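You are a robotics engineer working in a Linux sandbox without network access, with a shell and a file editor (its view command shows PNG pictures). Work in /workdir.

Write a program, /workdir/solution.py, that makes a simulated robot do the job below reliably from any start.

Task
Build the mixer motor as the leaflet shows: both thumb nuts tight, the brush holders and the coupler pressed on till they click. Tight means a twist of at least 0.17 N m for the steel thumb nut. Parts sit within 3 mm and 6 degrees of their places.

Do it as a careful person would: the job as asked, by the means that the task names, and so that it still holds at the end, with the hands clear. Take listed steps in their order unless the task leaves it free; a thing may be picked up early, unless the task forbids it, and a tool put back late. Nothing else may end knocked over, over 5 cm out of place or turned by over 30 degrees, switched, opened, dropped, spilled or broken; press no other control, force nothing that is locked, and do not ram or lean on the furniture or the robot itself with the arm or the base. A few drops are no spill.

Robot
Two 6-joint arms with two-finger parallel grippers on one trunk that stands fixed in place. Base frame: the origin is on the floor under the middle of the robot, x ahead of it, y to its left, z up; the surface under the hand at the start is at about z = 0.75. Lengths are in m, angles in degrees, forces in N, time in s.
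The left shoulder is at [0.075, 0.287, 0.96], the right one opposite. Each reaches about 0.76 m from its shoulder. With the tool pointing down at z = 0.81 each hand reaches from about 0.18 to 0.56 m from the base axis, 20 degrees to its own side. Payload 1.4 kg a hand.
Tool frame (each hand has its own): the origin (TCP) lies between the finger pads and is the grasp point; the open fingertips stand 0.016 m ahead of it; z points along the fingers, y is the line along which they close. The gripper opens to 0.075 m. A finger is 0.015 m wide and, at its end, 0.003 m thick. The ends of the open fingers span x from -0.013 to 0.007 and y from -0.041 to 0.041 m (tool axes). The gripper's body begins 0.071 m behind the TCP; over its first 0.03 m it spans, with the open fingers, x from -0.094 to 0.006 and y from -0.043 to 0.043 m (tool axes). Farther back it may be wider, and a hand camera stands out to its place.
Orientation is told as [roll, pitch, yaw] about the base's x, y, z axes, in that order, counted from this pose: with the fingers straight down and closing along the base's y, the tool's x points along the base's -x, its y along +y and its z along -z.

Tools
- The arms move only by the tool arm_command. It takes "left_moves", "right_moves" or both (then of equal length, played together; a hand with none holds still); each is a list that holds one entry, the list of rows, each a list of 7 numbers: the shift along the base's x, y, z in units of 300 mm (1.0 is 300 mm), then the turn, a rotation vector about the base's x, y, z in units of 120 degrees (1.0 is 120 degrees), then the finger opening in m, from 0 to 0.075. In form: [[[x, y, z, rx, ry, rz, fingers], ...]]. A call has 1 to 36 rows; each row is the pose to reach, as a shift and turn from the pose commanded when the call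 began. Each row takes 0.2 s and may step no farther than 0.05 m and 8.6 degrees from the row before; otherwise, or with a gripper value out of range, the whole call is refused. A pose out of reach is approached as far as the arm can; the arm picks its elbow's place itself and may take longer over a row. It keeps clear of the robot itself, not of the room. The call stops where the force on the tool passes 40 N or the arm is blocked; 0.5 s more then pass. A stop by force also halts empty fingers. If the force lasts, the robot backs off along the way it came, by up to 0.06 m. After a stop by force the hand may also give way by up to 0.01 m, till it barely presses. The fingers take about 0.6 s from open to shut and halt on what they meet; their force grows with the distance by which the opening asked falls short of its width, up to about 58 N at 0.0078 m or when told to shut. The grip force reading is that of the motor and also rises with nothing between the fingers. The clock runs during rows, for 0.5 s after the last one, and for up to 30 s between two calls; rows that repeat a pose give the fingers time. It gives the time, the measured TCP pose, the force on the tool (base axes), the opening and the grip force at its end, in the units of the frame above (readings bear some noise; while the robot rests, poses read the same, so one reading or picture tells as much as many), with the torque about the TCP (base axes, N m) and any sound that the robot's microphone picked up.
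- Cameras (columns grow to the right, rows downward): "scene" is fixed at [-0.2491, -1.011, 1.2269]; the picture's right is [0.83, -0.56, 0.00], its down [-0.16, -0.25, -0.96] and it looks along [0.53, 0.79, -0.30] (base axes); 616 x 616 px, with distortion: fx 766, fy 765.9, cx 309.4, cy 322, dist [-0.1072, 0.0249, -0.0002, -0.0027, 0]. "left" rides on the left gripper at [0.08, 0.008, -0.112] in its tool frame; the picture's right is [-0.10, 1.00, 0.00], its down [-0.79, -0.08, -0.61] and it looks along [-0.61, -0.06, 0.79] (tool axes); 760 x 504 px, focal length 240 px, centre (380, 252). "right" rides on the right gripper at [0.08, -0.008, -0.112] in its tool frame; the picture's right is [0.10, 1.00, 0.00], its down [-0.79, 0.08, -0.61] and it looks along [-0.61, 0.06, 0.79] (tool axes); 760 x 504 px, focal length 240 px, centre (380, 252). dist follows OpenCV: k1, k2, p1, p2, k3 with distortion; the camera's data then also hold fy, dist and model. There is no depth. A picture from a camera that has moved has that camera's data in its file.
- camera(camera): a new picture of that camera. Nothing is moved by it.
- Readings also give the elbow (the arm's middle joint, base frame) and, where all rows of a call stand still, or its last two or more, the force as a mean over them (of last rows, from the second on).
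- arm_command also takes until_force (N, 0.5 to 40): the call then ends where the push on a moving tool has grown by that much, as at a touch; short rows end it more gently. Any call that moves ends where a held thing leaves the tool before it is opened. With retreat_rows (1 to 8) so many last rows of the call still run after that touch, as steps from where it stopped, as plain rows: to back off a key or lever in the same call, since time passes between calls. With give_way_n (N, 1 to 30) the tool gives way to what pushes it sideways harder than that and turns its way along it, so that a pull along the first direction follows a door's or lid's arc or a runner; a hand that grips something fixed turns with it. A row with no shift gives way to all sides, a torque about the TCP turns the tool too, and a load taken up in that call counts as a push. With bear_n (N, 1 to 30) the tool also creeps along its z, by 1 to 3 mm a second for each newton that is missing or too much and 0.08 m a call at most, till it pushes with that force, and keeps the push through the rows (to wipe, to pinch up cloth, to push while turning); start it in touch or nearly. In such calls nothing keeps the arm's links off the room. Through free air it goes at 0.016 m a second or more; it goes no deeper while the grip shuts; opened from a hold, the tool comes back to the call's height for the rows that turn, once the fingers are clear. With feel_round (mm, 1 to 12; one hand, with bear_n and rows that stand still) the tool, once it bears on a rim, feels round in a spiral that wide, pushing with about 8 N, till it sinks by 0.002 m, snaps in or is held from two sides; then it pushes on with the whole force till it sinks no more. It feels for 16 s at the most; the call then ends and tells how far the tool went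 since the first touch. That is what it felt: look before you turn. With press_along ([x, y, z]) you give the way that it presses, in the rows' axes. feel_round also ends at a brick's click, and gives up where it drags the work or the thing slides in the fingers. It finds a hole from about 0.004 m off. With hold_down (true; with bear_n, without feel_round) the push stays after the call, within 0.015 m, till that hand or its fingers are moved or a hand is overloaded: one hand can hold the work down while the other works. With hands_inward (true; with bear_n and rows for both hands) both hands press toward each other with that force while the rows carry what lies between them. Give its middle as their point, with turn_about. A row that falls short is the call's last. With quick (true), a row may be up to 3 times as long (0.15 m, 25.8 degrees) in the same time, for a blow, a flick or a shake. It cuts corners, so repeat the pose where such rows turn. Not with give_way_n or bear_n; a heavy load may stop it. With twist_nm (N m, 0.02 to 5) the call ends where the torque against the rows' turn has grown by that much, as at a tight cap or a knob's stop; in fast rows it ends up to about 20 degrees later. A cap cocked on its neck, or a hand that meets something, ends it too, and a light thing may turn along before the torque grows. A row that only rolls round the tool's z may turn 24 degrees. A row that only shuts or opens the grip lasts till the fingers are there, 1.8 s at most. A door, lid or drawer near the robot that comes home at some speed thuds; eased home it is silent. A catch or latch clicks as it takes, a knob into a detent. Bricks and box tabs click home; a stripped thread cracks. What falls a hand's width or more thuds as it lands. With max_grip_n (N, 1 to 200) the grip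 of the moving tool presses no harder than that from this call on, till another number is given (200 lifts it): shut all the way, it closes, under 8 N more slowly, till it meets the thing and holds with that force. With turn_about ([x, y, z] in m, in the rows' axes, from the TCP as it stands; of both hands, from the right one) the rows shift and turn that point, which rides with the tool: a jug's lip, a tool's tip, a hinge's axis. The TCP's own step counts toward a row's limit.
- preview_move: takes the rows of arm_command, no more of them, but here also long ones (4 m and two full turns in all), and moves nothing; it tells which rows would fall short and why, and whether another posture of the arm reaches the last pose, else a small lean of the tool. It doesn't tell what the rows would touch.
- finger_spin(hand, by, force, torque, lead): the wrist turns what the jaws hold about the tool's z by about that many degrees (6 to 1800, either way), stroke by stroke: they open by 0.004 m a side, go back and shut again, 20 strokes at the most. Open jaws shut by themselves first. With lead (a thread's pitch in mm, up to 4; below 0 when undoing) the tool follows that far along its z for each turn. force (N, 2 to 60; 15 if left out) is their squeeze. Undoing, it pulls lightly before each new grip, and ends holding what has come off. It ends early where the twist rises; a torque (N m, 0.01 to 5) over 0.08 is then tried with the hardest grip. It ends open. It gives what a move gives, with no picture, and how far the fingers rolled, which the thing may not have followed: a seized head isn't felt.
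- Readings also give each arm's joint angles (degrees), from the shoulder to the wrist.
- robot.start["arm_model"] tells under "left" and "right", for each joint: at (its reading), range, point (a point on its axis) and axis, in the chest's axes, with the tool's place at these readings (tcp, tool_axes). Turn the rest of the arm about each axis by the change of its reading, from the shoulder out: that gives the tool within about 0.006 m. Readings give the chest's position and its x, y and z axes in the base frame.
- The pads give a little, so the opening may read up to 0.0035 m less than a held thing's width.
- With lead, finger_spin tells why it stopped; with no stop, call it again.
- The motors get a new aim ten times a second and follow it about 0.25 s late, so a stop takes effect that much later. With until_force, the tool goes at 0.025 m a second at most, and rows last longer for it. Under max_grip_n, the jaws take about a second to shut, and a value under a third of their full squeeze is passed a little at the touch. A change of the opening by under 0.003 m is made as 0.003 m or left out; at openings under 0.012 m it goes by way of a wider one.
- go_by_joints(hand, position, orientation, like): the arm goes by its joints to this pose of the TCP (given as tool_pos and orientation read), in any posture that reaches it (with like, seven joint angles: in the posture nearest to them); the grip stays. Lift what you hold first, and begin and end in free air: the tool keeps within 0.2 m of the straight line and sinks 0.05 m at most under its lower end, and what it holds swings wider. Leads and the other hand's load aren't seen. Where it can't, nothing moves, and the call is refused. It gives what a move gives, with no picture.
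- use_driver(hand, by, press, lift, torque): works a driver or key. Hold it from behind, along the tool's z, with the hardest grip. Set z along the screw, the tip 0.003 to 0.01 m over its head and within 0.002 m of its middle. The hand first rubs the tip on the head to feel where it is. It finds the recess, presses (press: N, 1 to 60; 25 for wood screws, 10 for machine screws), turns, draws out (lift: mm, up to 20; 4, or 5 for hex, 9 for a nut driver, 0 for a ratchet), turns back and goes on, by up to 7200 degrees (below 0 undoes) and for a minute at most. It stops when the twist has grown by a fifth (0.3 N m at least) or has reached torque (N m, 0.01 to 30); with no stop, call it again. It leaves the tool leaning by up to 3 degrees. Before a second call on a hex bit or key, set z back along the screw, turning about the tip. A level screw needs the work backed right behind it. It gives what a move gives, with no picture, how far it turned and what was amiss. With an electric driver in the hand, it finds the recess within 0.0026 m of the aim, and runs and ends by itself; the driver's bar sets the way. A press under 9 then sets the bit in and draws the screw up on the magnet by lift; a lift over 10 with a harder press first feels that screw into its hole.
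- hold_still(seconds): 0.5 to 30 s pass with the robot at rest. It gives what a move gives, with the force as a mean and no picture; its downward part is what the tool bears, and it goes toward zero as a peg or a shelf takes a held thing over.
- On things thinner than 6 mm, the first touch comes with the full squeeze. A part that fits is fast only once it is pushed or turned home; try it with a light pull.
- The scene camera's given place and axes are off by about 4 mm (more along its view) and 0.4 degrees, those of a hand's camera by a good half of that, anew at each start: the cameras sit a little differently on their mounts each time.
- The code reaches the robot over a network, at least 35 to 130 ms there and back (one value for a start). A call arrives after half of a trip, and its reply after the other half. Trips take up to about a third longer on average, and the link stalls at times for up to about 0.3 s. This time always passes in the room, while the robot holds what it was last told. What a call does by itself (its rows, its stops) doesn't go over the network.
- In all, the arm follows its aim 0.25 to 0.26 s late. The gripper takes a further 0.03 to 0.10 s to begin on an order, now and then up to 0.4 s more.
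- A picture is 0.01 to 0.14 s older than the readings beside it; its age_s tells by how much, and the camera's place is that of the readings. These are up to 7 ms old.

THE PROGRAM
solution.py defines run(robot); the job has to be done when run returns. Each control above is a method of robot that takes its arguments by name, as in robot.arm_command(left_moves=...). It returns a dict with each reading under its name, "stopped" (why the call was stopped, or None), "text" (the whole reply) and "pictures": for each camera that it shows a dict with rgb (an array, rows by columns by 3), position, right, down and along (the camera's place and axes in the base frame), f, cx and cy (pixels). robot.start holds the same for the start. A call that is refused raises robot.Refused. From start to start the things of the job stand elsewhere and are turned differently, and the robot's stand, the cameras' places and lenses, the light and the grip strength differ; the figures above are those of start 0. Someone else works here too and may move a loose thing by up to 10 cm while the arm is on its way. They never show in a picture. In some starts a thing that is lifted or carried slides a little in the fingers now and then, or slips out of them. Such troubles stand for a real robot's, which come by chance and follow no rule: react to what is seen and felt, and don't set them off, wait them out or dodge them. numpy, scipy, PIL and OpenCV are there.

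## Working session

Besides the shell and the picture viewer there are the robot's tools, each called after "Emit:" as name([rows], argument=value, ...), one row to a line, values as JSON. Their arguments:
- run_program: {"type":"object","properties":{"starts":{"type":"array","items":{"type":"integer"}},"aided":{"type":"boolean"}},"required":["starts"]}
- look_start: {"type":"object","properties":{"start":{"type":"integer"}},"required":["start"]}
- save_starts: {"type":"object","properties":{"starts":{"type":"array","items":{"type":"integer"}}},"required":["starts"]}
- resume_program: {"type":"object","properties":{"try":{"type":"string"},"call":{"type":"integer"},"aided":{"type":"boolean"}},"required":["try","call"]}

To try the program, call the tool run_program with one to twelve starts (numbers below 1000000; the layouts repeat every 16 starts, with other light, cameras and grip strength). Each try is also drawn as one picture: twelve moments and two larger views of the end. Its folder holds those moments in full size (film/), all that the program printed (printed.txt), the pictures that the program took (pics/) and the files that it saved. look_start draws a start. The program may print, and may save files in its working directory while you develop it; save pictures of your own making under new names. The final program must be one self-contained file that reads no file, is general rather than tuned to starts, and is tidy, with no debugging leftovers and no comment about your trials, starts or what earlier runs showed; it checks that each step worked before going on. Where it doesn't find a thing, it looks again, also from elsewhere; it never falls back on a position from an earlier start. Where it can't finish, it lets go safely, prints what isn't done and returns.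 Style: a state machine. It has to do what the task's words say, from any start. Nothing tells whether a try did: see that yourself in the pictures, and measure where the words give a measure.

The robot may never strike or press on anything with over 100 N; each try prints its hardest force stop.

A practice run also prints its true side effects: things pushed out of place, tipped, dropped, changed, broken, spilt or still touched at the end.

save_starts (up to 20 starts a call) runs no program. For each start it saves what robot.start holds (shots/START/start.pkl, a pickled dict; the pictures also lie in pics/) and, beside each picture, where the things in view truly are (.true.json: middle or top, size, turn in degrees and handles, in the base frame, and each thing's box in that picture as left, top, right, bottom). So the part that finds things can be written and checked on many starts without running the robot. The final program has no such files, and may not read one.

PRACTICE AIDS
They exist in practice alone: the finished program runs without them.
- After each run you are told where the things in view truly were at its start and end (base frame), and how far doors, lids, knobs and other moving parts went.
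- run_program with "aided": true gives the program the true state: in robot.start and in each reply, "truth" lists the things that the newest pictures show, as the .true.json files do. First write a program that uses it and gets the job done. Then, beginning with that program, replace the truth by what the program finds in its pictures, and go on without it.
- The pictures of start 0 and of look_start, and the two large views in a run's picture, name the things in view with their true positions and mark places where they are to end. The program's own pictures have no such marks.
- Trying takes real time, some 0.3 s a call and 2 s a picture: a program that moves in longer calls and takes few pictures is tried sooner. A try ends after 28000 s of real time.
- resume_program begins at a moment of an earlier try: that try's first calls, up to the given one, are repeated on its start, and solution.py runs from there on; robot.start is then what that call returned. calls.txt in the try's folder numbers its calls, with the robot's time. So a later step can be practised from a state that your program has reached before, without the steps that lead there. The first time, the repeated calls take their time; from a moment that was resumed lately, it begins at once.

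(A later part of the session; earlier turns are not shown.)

```bash
cd /workdir && wc -l src/*.py && cat dev/cfg.py
```

```text
    97 src/a_geometry.py
   128 src/b_shape.py
   157 src/c_catalog.py
   136 src/d_arm.py
   123 src/e_view.py
   113 src/f_calibrate.py
   164 src/g_fit.py
   165 src/h_find.py
   209 src/i_hand.py
   182 src/j_world.py
   251 src/k_plan.py
   236 src/l_steps.py
   513 src/m_job.py
  2474 total
def hook(job,R): return R.t>2600
```

```bash
cd /workdir && cat src/a_geometry.py src/b_shape.py src/c_catalog.py
```

```text
"""Builds the mixer motor as its leaflet shows.

The hand cameras look round the bench, which calibrates the arms and finds the parts by their edges. A state machine
(Job) then takes the parts to their seats one by one, and checks each of them by sight, feel or sound.
"""
import re
from copy import copy
from dataclasses import dataclass, replace
from enum import Enum, auto
from functools import cached_property, lru_cache
from itertools import cycle, islice, product

import cv2
import numpy as np
from scipy import sparse
from scipy.sparse.csgraph import connected_components
from scipy.spatial import ConvexHull, cKDTree
from scipy.spatial.transform import Rotation

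MM = 1e-3
UP = np.array([0.0, 0.0, 1.0])
BENCH = 0.75
STEP = np.array([MM, MM, MM, np.radians(1), np.radians(1), np.radians(1)])      # a pose step in mm and degrees


# ---------------------------------------------------------------- geometry

def pose(rotation=np.eye(3), position=(0, 0, 0)):
    T = np.zeros(np.broadcast_shapes(np.shape(rotation)[:-2], np.shape(position)[:-1]) + (4, 4))
    T[..., :3, :3], T[..., :3, 3], T[..., 3, 3] = rotation, position, 1
    return T


def turn(vector):
    return Rotation.from_rotvec(vector).as_matrix()


def turn_vector(rotation):
    return Rotation.from_matrix(rotation).as_rotvec()


def about(axis, degrees):
    c, s = np.cos(np.radians(degrees)), np.sin(np.radians(degrees))
    i, j = (("xyz".index(axis) + k) % 3 for k in (1, 2))
    R = np.tile(np.eye(3), np.shape(degrees) + (1, 1))
    R[..., i, i], R[..., i, j], R[..., j, i], R[..., j, j] = c, -s, s, c
    return R


def inverse(T):
    return np.linalg.inv(T)


def carry(T, points):
    """Points given in T's axes, in the axes that T is given in. With many T, one set of points for each."""
    origin = T[:3, 3] if T.ndim == 2 else T[..., None, :3, 3]
    return np.asarray(points) @ np.swapaxes(T[..., :3, :3], -1, -2) + origin


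def shifted(T, shift):
    return pose(T[..., :3, :3], T[..., :3, 3] + shift)


def nudged(T, step):
    """T shifted by step[:3] and turned about its own origin by step[3:]."""
    return pose(turn(step[..., 3:]) @ T[..., :3, :3], T[..., :3, 3] + step[..., :3])


def gap(A, B):
    """The step that nudges A to B."""
    turning = turn_vector(B[..., :3, :3] @ np.swapaxes(A[..., :3, :3], -1, -2))
    return np.concatenate([B[..., :3, 3] - A[..., :3, 3], turning], -1)


def heading(T):
    return angle(T[..., 1, 0], T[..., 0, 0])


def angle(y, x):
    return np.degrees(np.arctan2(y, x))


def wrap(degrees, period=360):
    return (degrees + period / 2) % period - period / 2


def length(v):
    return np.linalg.norm(v, axis=-1)


def unit(v):
    return v / np.maximum(length(v), 1e-12)[..., None]


def half_spaces(points):
    """Rows [n, d] of the convex hull of points: n.p + d < 0 inside."""
    return np.unique(ConvexHull(points).equations.round(7), axis=0)


# ---------------------------------------------------------------- shapes

class Shape:
    """Edges, solids and colour marks of a thing. Built in mm, kept in m."""

    def __init__(self, spacing=2.0):
        self.spacing = spacing
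        self.points, self.tangents, self.skin, self.marks = np.zeros((4, 0, 3))
        self.barrels, self.solids, self.colour = [], [], None

    def _edge(self, points, tangents):
        self.points = np.vstack([self.points, points * MM])
        self.tangents = np.vstack([self.tangents, tangents])
        return self

    def line(self, a, b):
        a, b = np.array(a, float), np.array(b, float)
        n = max(1, round(length(b - a) / self.spacing))
        return self._edge(a + (b - a) * (np.arange(n)[:, None] + 0.5) / n, np.tile(unit(b - a), (n, 1)))

    def loop(self, corners, *heights):
        for z in heights:
            for a, b in zip(corners, np.roll(corners, -1, 0)):
                self.line([*a, z], [*b, z])
        return self

    def posts(self, corners, z0, z1):
        for corner in corners:
            self.line([*corner, z0], [*corner, z1])
        return self

    def circle(self, r, *heights, at=(0, 0), arc=(0, 360)):
        span = arc[1] - arc[0]
        n = max(round(12 * span / 360), round(np.radians(span) * r / self.spacing))
        a = np.radians(arc[0] + span * (np.arange(n) + 0.5) / n)
        for z in heights:
            self._edge(np.c_[at[0] + r * np.cos(a), at[1] + r * np.sin(a), np.full(n, z)],
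                       np.c_[-np.sin(a), np.cos(a), np.zeros(n)])
        return self

    def prism(self, corners, z0, z1):
        """A convex solid: it hides what lies behind it and is in the gripper's way."""
        self.solids.append(half_spaces(np.array([[*c, z] for c in corners for z in (z0, z1)]) * MM))
        middle = np.mean(corners, 0)
        rim = np.vstack([spaced(a, b, 7)[:-1] for a, b in zip(corners, np.roll(corners, -1, 0))])
        rings = int(length(rim - middle).min() / 9) + 1
        lid = np.vstack([middle + (rim - middle) * k / rings for k in range(1, rings + 1)])
        layers = [at_height(rim, z) for z in spaced(z0, z1, 8)[:-1]] + [at_height(lid, z1)]
        self.skin = np.vstack([self.skin] + [layer * MM for layer in layers])
        return self

    def barrel(self, r, z0, z1, at=(0, 0)):
        """An upright cylinder; its two outline edges depend on the view."""
        heights = spaced(z0, z1, min(self.spacing, (z1 - z0) / 3))[1:-1]
        self.barrels.append((np.array([[*at, z] for z in heights]) * MM, r * MM))
        return self.prism(ring(r, 6 if r < 5 else 12, at), z0, z1)

    def rim(self, r, z):
        """A thin round wall's top: it is in the gripper's way, but hides nothing."""
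        self.skin = np.vstack([self.skin, at_height(ring(r, 32), z) * MM])
        return self

    def paint(self, colour, corners, *heights):
        self.colour = np.array(colour)
        self.marks = np.vstack([self.marks, np.array([[*c, z] for c in corners for z in heights]) * MM])
        return self

    def join(self, other, T):
        """Takes in another shape, placed at T."""
        self._edge(carry(T, other.points) / MM, other.tangents @ T[:3, :3].T)
        self.skin = np.vstack([self.skin, carry(T, other.skin)])
        self.barrels += [(carry(T, centres), r) for centres, r in other.barrels]
        self.solids += [planes @ inverse(T) for planes in other.solids]
        return self

    def outline(self, eye):
        """Edge points and tangents that show from eye, in the shape's own axes."""
        points, tangents = [self.points], [self.tangents]
        for centres, r in self.barrels:
            axis = unit(centres[-1] - centres[0])
            across = np.cross(axis, eye - centres[0])
            c, across = r / max(length(across), r), unit(across)
            for side in (1, -1):
                points.append(centres + r * (c * np.cross(across, axis) + side * np.sqrt(1 - c * c) * across))
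                tangents.append(np.tile(axis, (len(centres), 1)))
        points, tangents = np.vstack(points), np.vstack(tangents)
        shown = ~hidden(eye, points, self.solids)
        return points[shown], tangents[shown]


def spaced(a, b, step):
    """Even steps from a to b, both included."""
    return np.linspace(a, b, int(np.ceil(np.linalg.norm(np.subtract(b, a)) / step)) + 1)


def at_height(spots, z):
    return np.insert(spots, 2, z, axis=-1)


def ring(r, n, at=(0, 0)):
    a = np.arange(n) * 2 * np.pi / n
    return np.c_[at[0] + r * np.cos(a), at[1] + r * np.sin(a)]


def rectangle(half_x, half_y, at=(0, 0)):
    return mirrored([(half_x, half_y)]) + at


def mirrored(quarter):
    """A polygon from the corners of its first quadrant."""
    q = np.array(quarter, float)
    return np.vstack([q, q[::-1] * [-1, 1], -q, q[::-1] * [1, -1]])


def hidden(eye, points, solids, skin=0.6 * MM):
    """Which points lie behind one of the convex solids (shrunk by skin), seen from eye."""
    out = np.zeros(len(points), bool)
    for planes in solids:
        start = planes[:, :3] @ eye + planes[:, 3] + skin
        slope = (points - eye) @ planes[:, :3].T
        slope[np.abs(slope) < 1e-9] = 1e-9
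        cut = -start / slope
        enter = np.where(slope < 0, cut, 0).max(1)
        leave = np.where(slope > 0, cut, 1).min(1)
        out |= enter < np.minimum(leave, 1)
    return out


# ---------------------------------------------------------------- the parts

STUD_X, STUD_TOP, SOCKET_Y = 40, 108, 28      # mm, in the frame's axes
PLANK, BLOCK, PLATE_TOP = 8, 22, 14           # mm, the tops of the peg board, its block and the frame's plate
RED, GOLD, NAVY, COPPER = (180, 93, 78), (102, 73, 34), (56, 59, 80), (168, 95, 55)
STEEL, SLATE, BLACK = (175, 171, 162), (72, 66, 61), (52, 42, 32)


def frame_shape():
    plate = mirrored([(64.3, 38.5), (62.7, 42.7), (58.5, 44.25)])
    shape = Shape(3.0).loop(plate, 2.4, 12.6).prism(plate, 0, 13.2)
    shape.spacing = 2.0
    shape.circle(17, 23.2).circle(13.2, 22.4).circle(6, 18.5).barrel(16.9, 14, 18.5)
    shape.prism(ring(13, 8), 18, 18.7).rim(15, 24)
    for side in (1, -1):
        block = rectangle(9.95, 11.45, (0, side * SOCKET_Y))
        shape.loop(block, 14.2, 28.9).loop(rectangle(5.2, 7.2, (0, side * SOCKET_Y)), 29.8).prism(block, 14, 29.4)
        shape.barrel(2.87, 14, STUD_TOP - 3, (side * STUD_X, 0)).circle(1.5, STUD_TOP - 0.3, at=(side * STUD_X, 0))
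        shape.prism(ring(1.5, 3, (side * STUD_X, 0)), STUD_TOP - 3, STUD_TOP)
    return shape


def bearing_shape():
    shape = Shape().circle(12.9, 0.5, 9.4).barrel(12.9, 0.3, 9.6)
    return shape.circle(10.35, 0, 10).circle(6.9, 0, 10).circle(4.3, 0.6, 9.4).paint(RED, ring(8.6, 12), 0, 10)


def pillar_shape(height, colour):
    shape = Shape().circle(6.87, 0.6, height - 0.7).circle(3.5, 0.5, height - 0.5).barrel(6.9, 0.3, height - 0.3)
    return shape.paint(colour, ring(6.9, 12), 0.35 * height, 0.65 * height)


def holder_shape():
    body, peg = rectangle(7.3, 11.7), rectangle(4.1, 6.8)
    shape = Shape().loop(body, 9.5, 22.7).posts(body, 10.5, 21.5).prism(rectangle(7.6, 11.9), 9.2, 22.8)
    shape.loop(peg, 0.3).posts(peg, 1, 9).prism(peg, 0, 9)
    for side, (half, y) in product((1, -1), ((4.1, 14.0), (2.5, 15.4))):
        face = [(x, side * y, z) for x, z in rectangle(half, half, (0, 16.1))]
        for a, b in zip(face, face[1:] + face[:1]):
            shape.line(a, b)
    return shape.prism(rectangle(4.1, 14.2), 12, 20.2).paint(SLATE, rectangle(7.8, 6), 12, 16, 20)


def stator_shape():
    core = mirrored([(47.9, 8.9), (21.8, 27.9)])
    shape = Shape(2.5).loop(core, 6.5, 25.8).posts(core, 7, 25).prism(core, 6.3, 26.2).circle(18.25, 6.3, 26.3)
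    for side in (1, -1):
        shape.circle(3.1, 6.3, 26.3, at=(side * STUD_X, 0))
        winding = [(x, side * y) for x, y in ((-18, 17), (-9, 26), (9, 26), (18, 17))]
        shape.prism(winding, 26.2, 32).prism(winding, 1, 6.3)
    return shape


def armature_shape():
    shape = Shape().barrel(4, 2, 10).barrel(6.5, 10, 13).barrel(10, 13, 27).barrel(16, 28, 33)
    shape.barrel(17, 33.5, 54).barrel(15.4, 54, 61).barrel(6.5, 64, 73).barrel(3.95, 73, 121.5)
    shape.circle(10, 13).circle(17, 34, 54).circle(15.4, 61).circle(6.5, 73).circle(3.0, 122.7)
    return shape.paint(COPPER, ring(11, 12), 61).paint(COPPER, ring(15.4, 12), 57.5).paint(COPPER, ring(10, 12), 20)


def bridge_shape():
    plate = mirrored([(50, 8), (14, 19)])
    shape = Shape(2.5).loop(plate, 0.2, 6.8).prism(plate, 0, 7)
    shape.circle(16.86, 12.3).circle(13.25, 11.2).prism(ring(16.86, 12), 7, 11.3).rim(15, 13)
    for side in (1, -1):
        shape.circle(3.2, 0, 7, at=(side * STUD_X, 0))
    return shape


def nut_shape():
    shape = Shape().circle(12.5, 4.5, 13.3).circle(2.95, 0.3, 13.6).barrel(12.5, 4.5, 13.7).barrel(7, 0, 4.5)
    return shape.paint(STEEL, ring(8.6, 12), 14)


def fan_shape():
    shape = Shape().circle(27.2, 8.4).circle(8.8, 17.2).circle(4.4, 17.8).prism(ring(27, 16), 6.3, 8.4)
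    shape.prism(ring(8.5, 8), 0, 17.5)
    for direction in ring(1, 12):
        shape.line([*direction * 11, 18.4], [*direction * 26, 18.4])
    return shape.rim(27, 18)


def coupler_shape():
    shape = Shape().circle(14.8, 0.7, 15).barrel(14.85, 0.3, 15.3).prism(ring(11, 8), 15.3, 18)
    return shape.paint(BLACK, ring(14.85, 12), 5, 10)


def board_shape():
    plank, block = rectangle(99.7, 21.7), rectangle(21.7, 21.7, (78, 0))
    shape = Shape(3.0).loop(plank, 0.3, 7.8).prism(plank, 0, PLANK).loop(block, 21.8).prism(block, PLANK, BLOCK)
    for x in (-82, -44, -6, 32):
        shape.barrel(2.7, 8, 22, (x, 0))
    return shape.circle(4.4, 22, at=(78, 0))


@dataclass(eq=False)
class Kind:
    name: str
    shape: Shape
    height: float                   # mm
    count: int = 1
    period: float = 0               # degrees after which it looks the same; 0 if it is round
    rests: tuple = ((0, 0),)        # how it can lie: turn about its y, height of its origin (mm)
    reversible: bool = False        # the same upside down

    def __post_init__(self):
        self.radius = length(self.shape.skin[:, :2]).max()
        self.middle = np.array([0, 0, self.height / 2 * MM])
        self.extent = length(self.shape.skin - self.middle).max()

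    def resting(self, rest, yaw, spot):
        """Its pose with its middle over spot."""
        tip, lift = rest
        R = about("z", yaw) @ about("y", tip)
        return pose(R, np.append(spot, BENCH + lift * MM) - (R @ self.middle) * [1, 1, 0])


FRAME = Kind("frame", frame_shape(), STUD_TOP, period=180)
BEARING = Kind("bearing", bearing_shape(), 10, 2, rests=((0, 0), (90, 13)), reversible=True)
HOLDER = Kind("brush holder", holder_shape(), 23, 2, 180, rests=((90, 7.9), (0, 0), (180, 23)))
BRASS = Kind("brass pillar", pillar_shape(38, GOLD), 38, 2, rests=((0, 0), (90, 7)), reversible=True)
STATOR = Kind("stator", stator_shape(), 33, period=180)
ARMATURE = Kind("armature", armature_shape(), 123, rests=((0, 0), (90, 17)))
BLUE = Kind("blue pillar", pillar_shape(20, NAVY), 20, 2, rests=((0, 0), (90, 7)), reversible=True)
BRIDGE = Kind("bridge", bridge_shape(), 13, period=180)
NUT = Kind("thumb nut", nut_shape(), 14, 2, rests=((0, 0), (90, 12.5), (180, 14)))
FAN = Kind("fan", fan_shape(), 18, period=30)
COUPLER = Kind("coupler", coupler_shape(), 18, rests=((0, 0), (90, 15), (180, 18)))
BOARD = Kind("peg board", board_shape(), 22, period=360)
KINDS = (FRAME, BOARD, STATOR, BRIDGE, FAN, ARMATURE, BEARING, COUPLER, HOLDER, NUT, BRASS, BLUE)


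@dataclass(eq=False)
class Thing:
    kind: Kind
    pose: np.ndarray
    rest: tuple = (0, 0)

    @property
    def settled(self):
        """Its pose, put exactly at the height and tilt of its rest."""
        return self.kind.resting(self.rest, angle(-self.pose[0, 1], self.pose[1, 1]), self.middle[:2])

    @property
    def middle(self):
        return carry(self.pose, self.kind.middle)

    @property
    def skin(self):
        return carry(self.pose, self.kind.shape.skin)

    @property
    def turns(self):
        """Whether a turn about the vertical changes its looks."""
        return self.kind.period > 0 or abs(self.pose[2, 2]) < 0.9
```

```bash
cd /workdir && cat src/d_arm.py src/e_view.py src/f_calibrate.py
```

```text
# ---------------------------------------------------------------- arm kinematics

SIDES = {"left": 1, "right": -1}
DOWN = np.diag([-1.0, 1.0, -1.0])       # tool axes with the fingers straight down
SHOULDER_OUT, UPPER_ARM, FOREARM, WRIST_LINK = 0.02, 0.264, 0.2523, 0.0739
WRIST_TO_TCP = np.array([0.044, 0.0, 0.1664])
WIDEST = 0.075


def arm_root(hand):
    return np.array([0.06, 0.3 * SIDES[hand], 0.96])


def tool_axes(yaw, pitch=0.0, lean=0.0):
    """Fingers down, turned by yaw; pitch lowers the hand camera, lean rolls sideways."""
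    return about("z", yaw) @ about("y", -np.asarray(pitch)) @ about("x", lean) @ DOWN


def joints_for(hand, T):
    """Swing, upper arm and forearm elevation, pitch, lean and roll in degrees. Out of reach, the arm is stretched."""
    R = T[..., :3, :3]
    wrist = T[..., :3, 3] - R @ WRIST_TO_TCP - arm_root(hand)
    swing = angle(wrist[..., 1], wrist[..., 0])
    R = about("z", -swing) @ R
    pitch = angle(R[..., 0, 2], -R[..., 2, 2])
    lean = np.degrees(np.arcsin(np.clip(R[..., 1, 2], -1, 1)))
    roll = angle(-R[..., 1, 0], R[..., 1, 1])
    out = length(wrist[..., :2]) - SHOULDER_OUT - WRIST_LINK * np.sin(np.radians(pitch))
    up = wrist[..., 2] + WRIST_LINK * np.cos(np.radians(pitch))
    span = np.hypot(out, up)
    fold = (span ** 2 + UPPER_ARM ** 2 - FOREARM ** 2) / (2 * span * UPPER_ARM)
    upper = np.arctan2(up, out) + np.arccos(np.clip(fold, -1, 1))
    fore = angle(up - UPPER_ARM * np.sin(upper), out - UPPER_ARM * np.cos(upper))
    return np.stack([swing, np.degrees(upper), fore, pitch, lean, roll], -1)


def chain(hand, q):
    """The tool pose, and the places of shoulder, elbow, forearm's end and wrist."""
    swing, upper, fore, pitch, lean, roll = np.moveaxis(q, -1, 0)
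    plane = about("z", swing)
    points = [arm_root(hand) + SHOULDER_OUT * plane[..., 0]]
    for link, elevation in ((UPPER_ARM, upper), (FOREARM, fore), (WRIST_LINK, pitch - 90)):
        points.append(points[-1] + link * (plane @ about("y", -elevation))[..., 0])
    R = tool_axes(swing, pitch, lean) @ about("z", -roll)
    return pose(R, points[-1] + R @ WRIST_TO_TCP), np.stack(points, -2)


def joint_room(q):
    """Degrees left to the nearest joint limit; negative where the pose cannot be had."""
    swing, upper, fore, pitch, lean, roll = np.moveaxis(q, -1, 0)
    room = np.stack([100 - np.abs(swing), 135 - upper, (upper - fore - 8) / 2, 161 - upper + fore,
                     88 - np.abs(76.24 + fore - pitch), 88 - np.abs(lean), 118 - np.abs(roll)])
    return room.min(0)


def camera_mount(hand):
    side = SIDES[hand]
    along, right = unit(np.array([-0.08, -0.008 * side, 0.104])), unit(np.array([-0.1 * side, 1, 0]))
    return pose(np.c_[right, np.cross(along, right), along], [0.08, 0.008 * side, -0.1115])


# ---------------------------------------------------------------- the gripper's bulk (tool axes)

def finger_corners(profile):
    """The finger on the +y side, shut; it thickens from the tip to its root."""
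    return np.array([(x, y, z) for x, z in profile for y in (0, np.interp(-z, [-16, 8, 56], [3, 6, 25.5]))]) * MM


def box_corners(x0, x1, half_y, z0, z1):
    return np.array([(x, y, z) for x in (x0, x1) for y in (-half_y, half_y) for z in (z0, z1)]) * MM


FINGER = [finger_corners([(6.5, 16), (-5, 16), (-30, -11), (6.5, -11)]),
          finger_corners([(6.5, -8), (-27, -8), (-38, -20), (-38, -68), (6.5, -68), (6.5, -56), (-38, -56)]),
          finger_corners([(-36, -18), (-96, -51), (-96, -68), (-36, -68), (-36, -56)])]
BODY = [box_corners(-94, 6, 47, -101, -68), box_corners(-75, -13, 31, -200, -100)]
CAMERA = [box_corners(72, 105, 24, -140, -106), box_corners(-15, 75, 12, -132, -114)]


def gripper_pieces(opening):
    fingers = [(piece + [0, opening / 2, 0]) * [1, side, 1] for side in (1, -1) for piece in FINGER]
    return fingers + BODY


@lru_cache(maxsize=None)
def gripper_solids(opening_mm):
    return [half_spaces(piece) for piece in gripper_pieces(opening_mm * MM)]


# ---------------------------------------------------------------- what the readings miss

class Calibration:
    """Joint offsets, sag, and the errors of an arm's root and camera mount (degrees and mm)."""

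    USUAL = np.r_[np.zeros(6), 0.04, 0.04, 0.45, 0.82, 0, 0, 0.5, 0, -0.8, 0, np.zeros(6)]
    SPREAD = np.r_[0.3, 0.6, 0.7, 2.3, 1.5, 2.8, 0.015, 0.02, 0.15, 0.1,
                   0.5, 0.5, 0.9, 0.2, 0.35, 0.3, 1.7, 1.5, 2.0, 0.2, 0.2, 0.2]

    def __init__(self, hand, values=USUAL):
        self.hand, self.values = hand, values
        anchor = pose(DOWN, [0.39, 0.3 * SIDES[hand], 0.88])        # mid-reach, where the read position is right
        q = joints_for(hand, anchor)
        self.usual_bend = self.bend(q)
        self.root = (nudged(pose(position=anchor[:3, 3]), values[10:16] * STEP)
                     @ pose(position=-chain(hand, q + self.usual_bend)[0][:3, 3]))
        self.mount = nudged(camera_mount(hand), values[16:22] * STEP)

    def bend(self, q):
        """By how much the true joints differ from the read ones."""
        T, points = chain(self.hand, q)
        plane = about("z", q[..., 0])
        hand_middle = T[..., :3, 3] + T[..., :3, :3] @ [-0.035, 0, -0.09]
        out = (np.concatenate([points, hand_middle[..., None, :]], -2) * plane[..., None, :, 0]).sum(-1)
        weights = np.array([0, 11.8, 8.8, 3.9, 7.8])
        loads = [-(out[..., k + 1:] - out[..., k, None]) @ weights[k + 1:] for k in range(3)]
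        lean_axis = (plane @ about("y", -q[..., 3]))[..., 0]
        loads.append((np.cross(hand_middle - points[..., 3, :], -weights[-1] * UP) * lean_axis).sum(-1))
        bend = np.broadcast_to(self.values[:6], q.shape).copy()
        bend[..., 1:5] += np.stack(loads, -1) * self.values[6:10]
        bend[..., 1:4] = np.cumsum(bend[..., 1:4], -1)
        return bend

    def tool_at(self, q):
        """The true tool pose at these read joints."""
        return self.root @ chain(self.hand, q + self.bend(q))[0]

    def joints_for(self, T):
        """The joints to be read with the tool truly at T."""
        true = joints_for(self.hand, inverse(self.root) @ T)
        return true - self.bend(true - self.bend(true))

    def rough_joints(self, T):
        """As joints_for, but quick for many poses."""
        return joints_for(self.hand, inverse(self.root) @ T) - self.usual_bend


# ---------------------------------------------------------------- pictures

TONE_SCALE = 8000.0
TONES = (np.log(np.arange(256) + 30.0) * TONE_SCALE).astype(np.uint16)
VIEW_SLACK = np.array([0.4, 0.45, 0.3, 0.06, 0.06, 0.12])       # mm and degrees that a calibration leaves open


class View:
    """A picture of a hand camera, with the place that it was taken from."""

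    def __init__(self, picture, calibration, joints, opening):
        self.rgb = np.ascontiguousarray(picture["rgb"], np.uint8)
        self.focal, self.centre = picture["f"], np.array([picture["cx"], picture["cy"]]) - 0.5
        self.hand, self.joints, self.opening = calibration.hand, joints, opening
        self.mount = calibration.mount
        self.camera = calibration.tool_at(joints) @ self.mount

    @property
    def eye(self):
        return self.camera[:3, 3]

    @property
    def tool(self):
        return self.camera @ inverse(self.mount)

    def local(self, points):
        return (points - self.eye) @ self.camera[:3, :3]

    def project(self, points):
        local = self.local(points)
        return self.focal * local[..., :2] / np.maximum(local[..., 2:], 0.005) + self.centre

    def slopes(self, points):
        """How the pixels of points move when these are shifted: [point, pixel axis, base axis]."""
        local = self.local(points)
        depth = np.maximum(local[:, 2], 0.005)[:, None, None]
        axes = self.camera[:3, :3].T
        return self.focal * (axes[:2] - local[:, :2, None] / depth * axes[2]) / depth

    def rays(self, pixels):
        return np.c_[(pixels - self.centre) / self.focal, np.ones(len(pixels))] @ self.camera[:3, :3].T

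    def covers(self, points):
        pixels = self.project(points)
        size = np.array(self.rgb.shape[1::-1])
        return (self.local(points)[..., 2] > 0.02) & (pixels > 3).all(-1) & (pixels < size - 4).all(-1)

    def sees(self, points):
        """In the picture and beside the gripper."""
        seen = self.covers(points)
        pixels = self.project(points[seen]).astype(int)
        seen[seen] = self.open_field[pixels[:, 1], pixels[:, 0]] > 0
        return seen

    def behind(self, points, things):
        """Which points the gripper or one of the things hides."""
        to_tool = inverse(self.tool)
        out = hidden(self.mount[:3, 3], carry(to_tool, points), gripper_solids(round(self.opening / MM)), -1.0 * MM)
        for thing in things:
            to_thing = inverse(thing.pose)
            out |= hidden(carry(to_thing, self.eye), carry(to_thing, points), thing.kind.shape.solids, -0.3 * MM)
        return out

    @cached_property
    def open_field(self):
        mask = np.full(self.rgb.shape[:2], 255, np.uint8)
        for piece in gripper_pieces(self.opening):
            corners = self.project(carry(self.tool, np.maximum(piece, [-1, -1, -0.15])))
            cv2.fillConvexPoly(mask, cv2.convexHull(corners.round().astype(np.int32)), 0)
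        return cv2.erode(mask, np.ones((15, 15), np.uint8))

    @cached_property
    def tones(self):
        return cv2.GaussianBlur(TONES[self.rgb], (0, 0), 0.6)

    @cached_property
    def edgels(self):
        """Pixel, normal (as an angle) and weight of every point on an edge."""
        gx, gy = (cv2.Scharr(self.tones, cv2.CV_32F, *d, scale=1 / 16 / TONE_SCALE) for d in ((1, 0), (0, 1)))
        total = np.ones((1, 3), np.float32) / 3
        xx, yy, xy = (cv2.transform(term, total) for term in (gx * gx, gy * gy, gx * gy))
        strength = np.sqrt(np.hypot(xx - yy, 2 * xy))
        floor = max(0.03, 3 * np.median(strength[::5, ::5]))
        rows, columns = np.nonzero(strength[1:-1, 1:-1] > floor)
        at = rows + 1, columns + 1
        normal = 0.5 * np.arctan2(2 * xy[at], xx[at] - yy[at])
        pixels, across = np.c_[at[1], at[0]].astype(np.float32), np.c_[np.cos(normal), np.sin(normal)]
        before, here, after = sample(strength, pixels - across), strength[at], sample(strength, pixels + across)
        ridge = (here > before) & (here >= after)
        pixels += across * (0.5 * (before - after) / np.minimum(before + after - 2 * here, -1e-6))[:, None]
        weight = here ** 2 / (here ** 2 + (2 * floor) ** 2)
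        return pixels[ridge], normal[ridge], weight[ridge]

    @cached_property
    def edge_field(self):
        """Per pixel, the edges near it as a vector at twice their normal's angle."""
        return gather(*self.edgels, self.rgb.shape[:2], 1.0)

    def colours(self, points):
        return sample(self.rgb, self.project(points)).astype(float)


def sample(image, pixels):
    flat = pixels.reshape(-1, 2).astype(np.float32)
    padded = np.zeros((-(-(len(flat) + 1) // 256) * 256, 2), np.float32)
    padded[:len(flat)] = flat
    values = cv2.remap(image, padded.reshape(-1, 256, 2), None, cv2.INTER_LINEAR, borderMode=cv2.BORDER_REPLICATE)
    return values.reshape((-1,) + image.shape[2:])[:len(flat)].reshape(pixels.shape[:-1] + image.shape[2:])


def gather(spots, normal, weight, size, blur):
    """Edge points as a field of doubled-angle vectors; a clear line gives length 1."""
    corner = np.floor(spots).astype(int)
    keep = (corner >= 0).all(1) & (corner < np.array(size[::-1]) - 1).all(1)
    corner, share, normal, weight = corner[keep], (spots - corner)[keep], normal[keep], weight[keep]
    index = (corner[:, 1] * size[1] + corner[:, 0])[:, None] + [0, 1, size[1], size[1] + 1]
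    x, y = share.T
    shares = np.c_[(1 - y) * (1 - x), (1 - y) * x, y * (1 - x), y * x]
    field = np.dstack([np.bincount(index.ravel(), (shares * (weight * wave(2 * normal))[:, None]).ravel(),
                                   size[0] * size[1]).reshape(size) for wave in (np.cos, np.sin)])
    return cv2.GaussianBlur(field.astype(np.float32), (0, 0), blur) * float(np.sqrt(2 * np.pi * (blur ** 2 + 1 / 6)))


# ---------------------------------------------------------------- calibration from the survey's pictures

def find_tracks(views):
    """Spots seen in several views: view index, spot index and pixel of each sighting."""
    sift = cv2.SIFT_create(1100, contrastThreshold=0.012, enable_precise_upscale=True)
    pixels, looks = [], []
    for view in views:
        keys, look = sift.detectAndCompute(cv2.cvtColor(view.rgb, cv2.COLOR_RGB2GRAY), view.open_field)
        pixels.append(np.array([key.pt for key in keys]).reshape(-1, 2))
        looks.append(np.sqrt(look / look.sum(1, keepdims=True)) if keys else np.zeros((0, 128), np.float32))
    first = np.cumsum([0] + [len(p) for p in pixels])
    rays = [unit(view.rays(p)) for view, p in zip(views, pixels)]
    links = [np.zeros((0, 2), int)]
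    for i, j in zip(*np.triu_indices(len(views), 1)):
        if length(views[i].eye - views[j].eye) > 0.45 or min(len(pixels[i]), len(pixels[j])) < 12:
            continue
        likeness = looks[i] @ looks[j].T
        a, b = np.arange(len(likeness)), likeness.argmax(1)
        mutual, best = likeness.argmax(0)[b] == a, likeness[a, b]
        likeness[a, b] = 0
        meet = np.abs(np.cross(rays[i], rays[j][b]) @ unit(views[j].eye - views[i].eye)) < 0.13
        keep = mutual & meet & (1 - best < 0.6 * (1 - likeness.max(1)))
        if keep.sum() >= 12:
            a, b = a[keep], b[keep]
            flat = [(pixels[k][m] - views[k].centre) / views[k].focal for k, m in ((i, a), (j, b))]
            fits = cv2.findEssentialMat(*flat, np.eye(3), cv2.RANSAC, 0.99, 0.8 / views[i].focal, 200)[1]
            if fits is not None and fits.sum() >= 10:
                links.append(np.c_[a + first[i], b + first[j]][fits.ravel() > 0])
    links = np.vstack(links)
    spot = connected_components(sparse.coo_matrix((np.ones(len(links)), links.T), (first[-1],) * 2), False)[1]
    seen_in = np.repeat(np.arange(len(views)), np.diff(first))
    view_count = np.bincount(np.unique(np.c_[spot, seen_in], axis=0)[:, 0])
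    keep = ((view_count >= 2) & (view_count >= 0.85 * np.bincount(spot)))[spot]
    return seen_in[keep], np.unique(spot[keep], return_inverse=True)[1], np.vstack(pixels)[keep]


def summed(index, values, count):
    return (sparse.csr_matrix((np.ones(len(index)), (index, np.arange(len(index)))), (count, len(index)))
            @ values.reshape(len(index), -1)).reshape((count,) + values.shape[1:])


def adjust_cameras(views, calibrations, information, pull):
    """One Gauss-Newton step on the views' places and the arms' calibrations, given what the pictures ask
    of the places (in mm and degrees). Returns the places' steps."""
    count, size = 6 * len(views), len(Calibration.SPREAD)
    H, g = np.zeros((count + 2 * size,) * 2), np.zeros(count + 2 * size)
    H[:count, :count], g[:count] = information, pull
    columns = {hand: count + k * size + np.arange(size) for k, hand in enumerate(SIDES)}
    for hand, own in columns.items():
        values = calibrations[hand].values
        H[own, own] += Calibration.SPREAD ** -2
        g[own] += (Calibration.USUAL - values) / Calibration.SPREAD ** 2
        taken = [i for i, view in enumerate(views) if view.hand == hand]
        if not taken:
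            continue
        joints = np.array([views[i].joints for i in taken])
        trials = [Calibration(hand, values + step) for step in np.vstack([np.zeros(size), 1e-3 * np.eye(size)])]
        expected, *varied = (trial.tool_at(joints) @ trial.mount for trial in trials)
        slopes = np.stack([gap(expected, other) / STEP * 1e3 for other in varied], -1)
        misses = gap(expected, np.array([views[i].camera for i in taken])) / STEP
        for i, slope, miss in zip(taken, slopes, misses):
            J, used = np.c_[-np.eye(6), slope] / VIEW_SLACK[:, None], np.r_[6 * i + np.arange(6), own]
            H[np.ix_(used, used)] += J.T @ J
            g[used] += J.T @ (miss / VIEW_SLACK)
    step = np.linalg.solve(H, g)
    for hand, own in columns.items():
        calibrations[hand] = Calibration(hand, calibrations[hand].values + step[own])
    steps = step[:count].reshape(-1, 6)
    for view, own in zip(views, steps):
        view.camera, view.mount = nudged(view.camera, own * STEP), calibrations[view.hand].mount
    return steps


def calibrate_by_spots(views, calibrations):
    """Bundle adjustment on textured spots. Returns the well-known spots, and what they tell of the views' places."""
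    seen_in, spot, pixels = find_tracks(views)
    count, groups = spot.max() + 1, [seen_in == i for i in range(len(views))]
    block_rows = 6 * seen_in[:, None, None] + np.arange(6)[:, None] + np.zeros(3, int)
    block_columns = 3 * spot[:, None, None] + np.arange(3) + np.zeros((6, 1), int)

    def blocks(values):
        return sparse.csr_matrix((values.ravel(), (block_rows.ravel(), block_columns.ravel())),
                                 (6 * len(views), 3 * count))

    def each(function, values):
        return np.concatenate([function(view, values[group]) for view, group in zip(views, groups)])

    for tolerance in (12, 5, 2, 1, 0.7, 0.7):
        eyes, rays = np.array([view.eye for view in views])[seen_in], unit(each(View.rays, pixels))
        across = np.eye(3) - rays[:, :, None] * rays[:, None] + 1e-6 * np.eye(3)
        nearest = across @ (eyes + rays)[..., None]
        places = np.linalg.solve(summed(spot, across, count), summed(spot, nearest, count))[..., 0]
        for _ in range(3):
            points = places[spot]
            miss = pixels - each(View.project, points)
            weight = (each(View.local, points)[:, 2] > 0.05) / (1 + (length(miss) / tolerance) ** 2) / tolerance ** 2
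            to_point = each(View.slopes, points) * MM
            arms = (points - np.array([view.eye for view in views])[seen_in]) / MM
            to_view = -np.dstack([to_point, np.cross(arms[:, None], to_point) * np.radians(1)])
            point_T, view_T = (np.swapaxes(J, 1, 2) * weight[:, None, None] for J in (to_point, to_view))
            V = summed(spot, point_T @ to_point, count) + 1e-5 * np.eye(3)
            point_pull = summed(spot, point_T @ miss[..., None], count)[..., 0]
            V, link = np.linalg.inv(V), view_T @ to_point
            W, Y = blocks(link), blocks(link @ V[spot])
            information = (sparse.block_diag(summed(seen_in, view_T @ to_view, len(views))) - Y @ W.T).toarray()
            pull = summed(seen_in, view_T @ miss[..., None], len(views)).ravel() - Y @ point_pull.ravel()
            steps = adjust_cameras(views, calibrations, information, pull)
            places += (V @ (point_pull - (W.T @ steps.ravel()).reshape(-1, 3))[..., None])[..., 0] * MM
    agree = np.bincount(spot, length(miss) < 1.0)
    sure = (agree >= np.maximum(2, 0.7 * np.bincount(spot))) & (np.trace(V, axis1=1, axis2=2) < 5 ** 2)
    return places[sure], (information, pull - information @ steps.ravel())
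```

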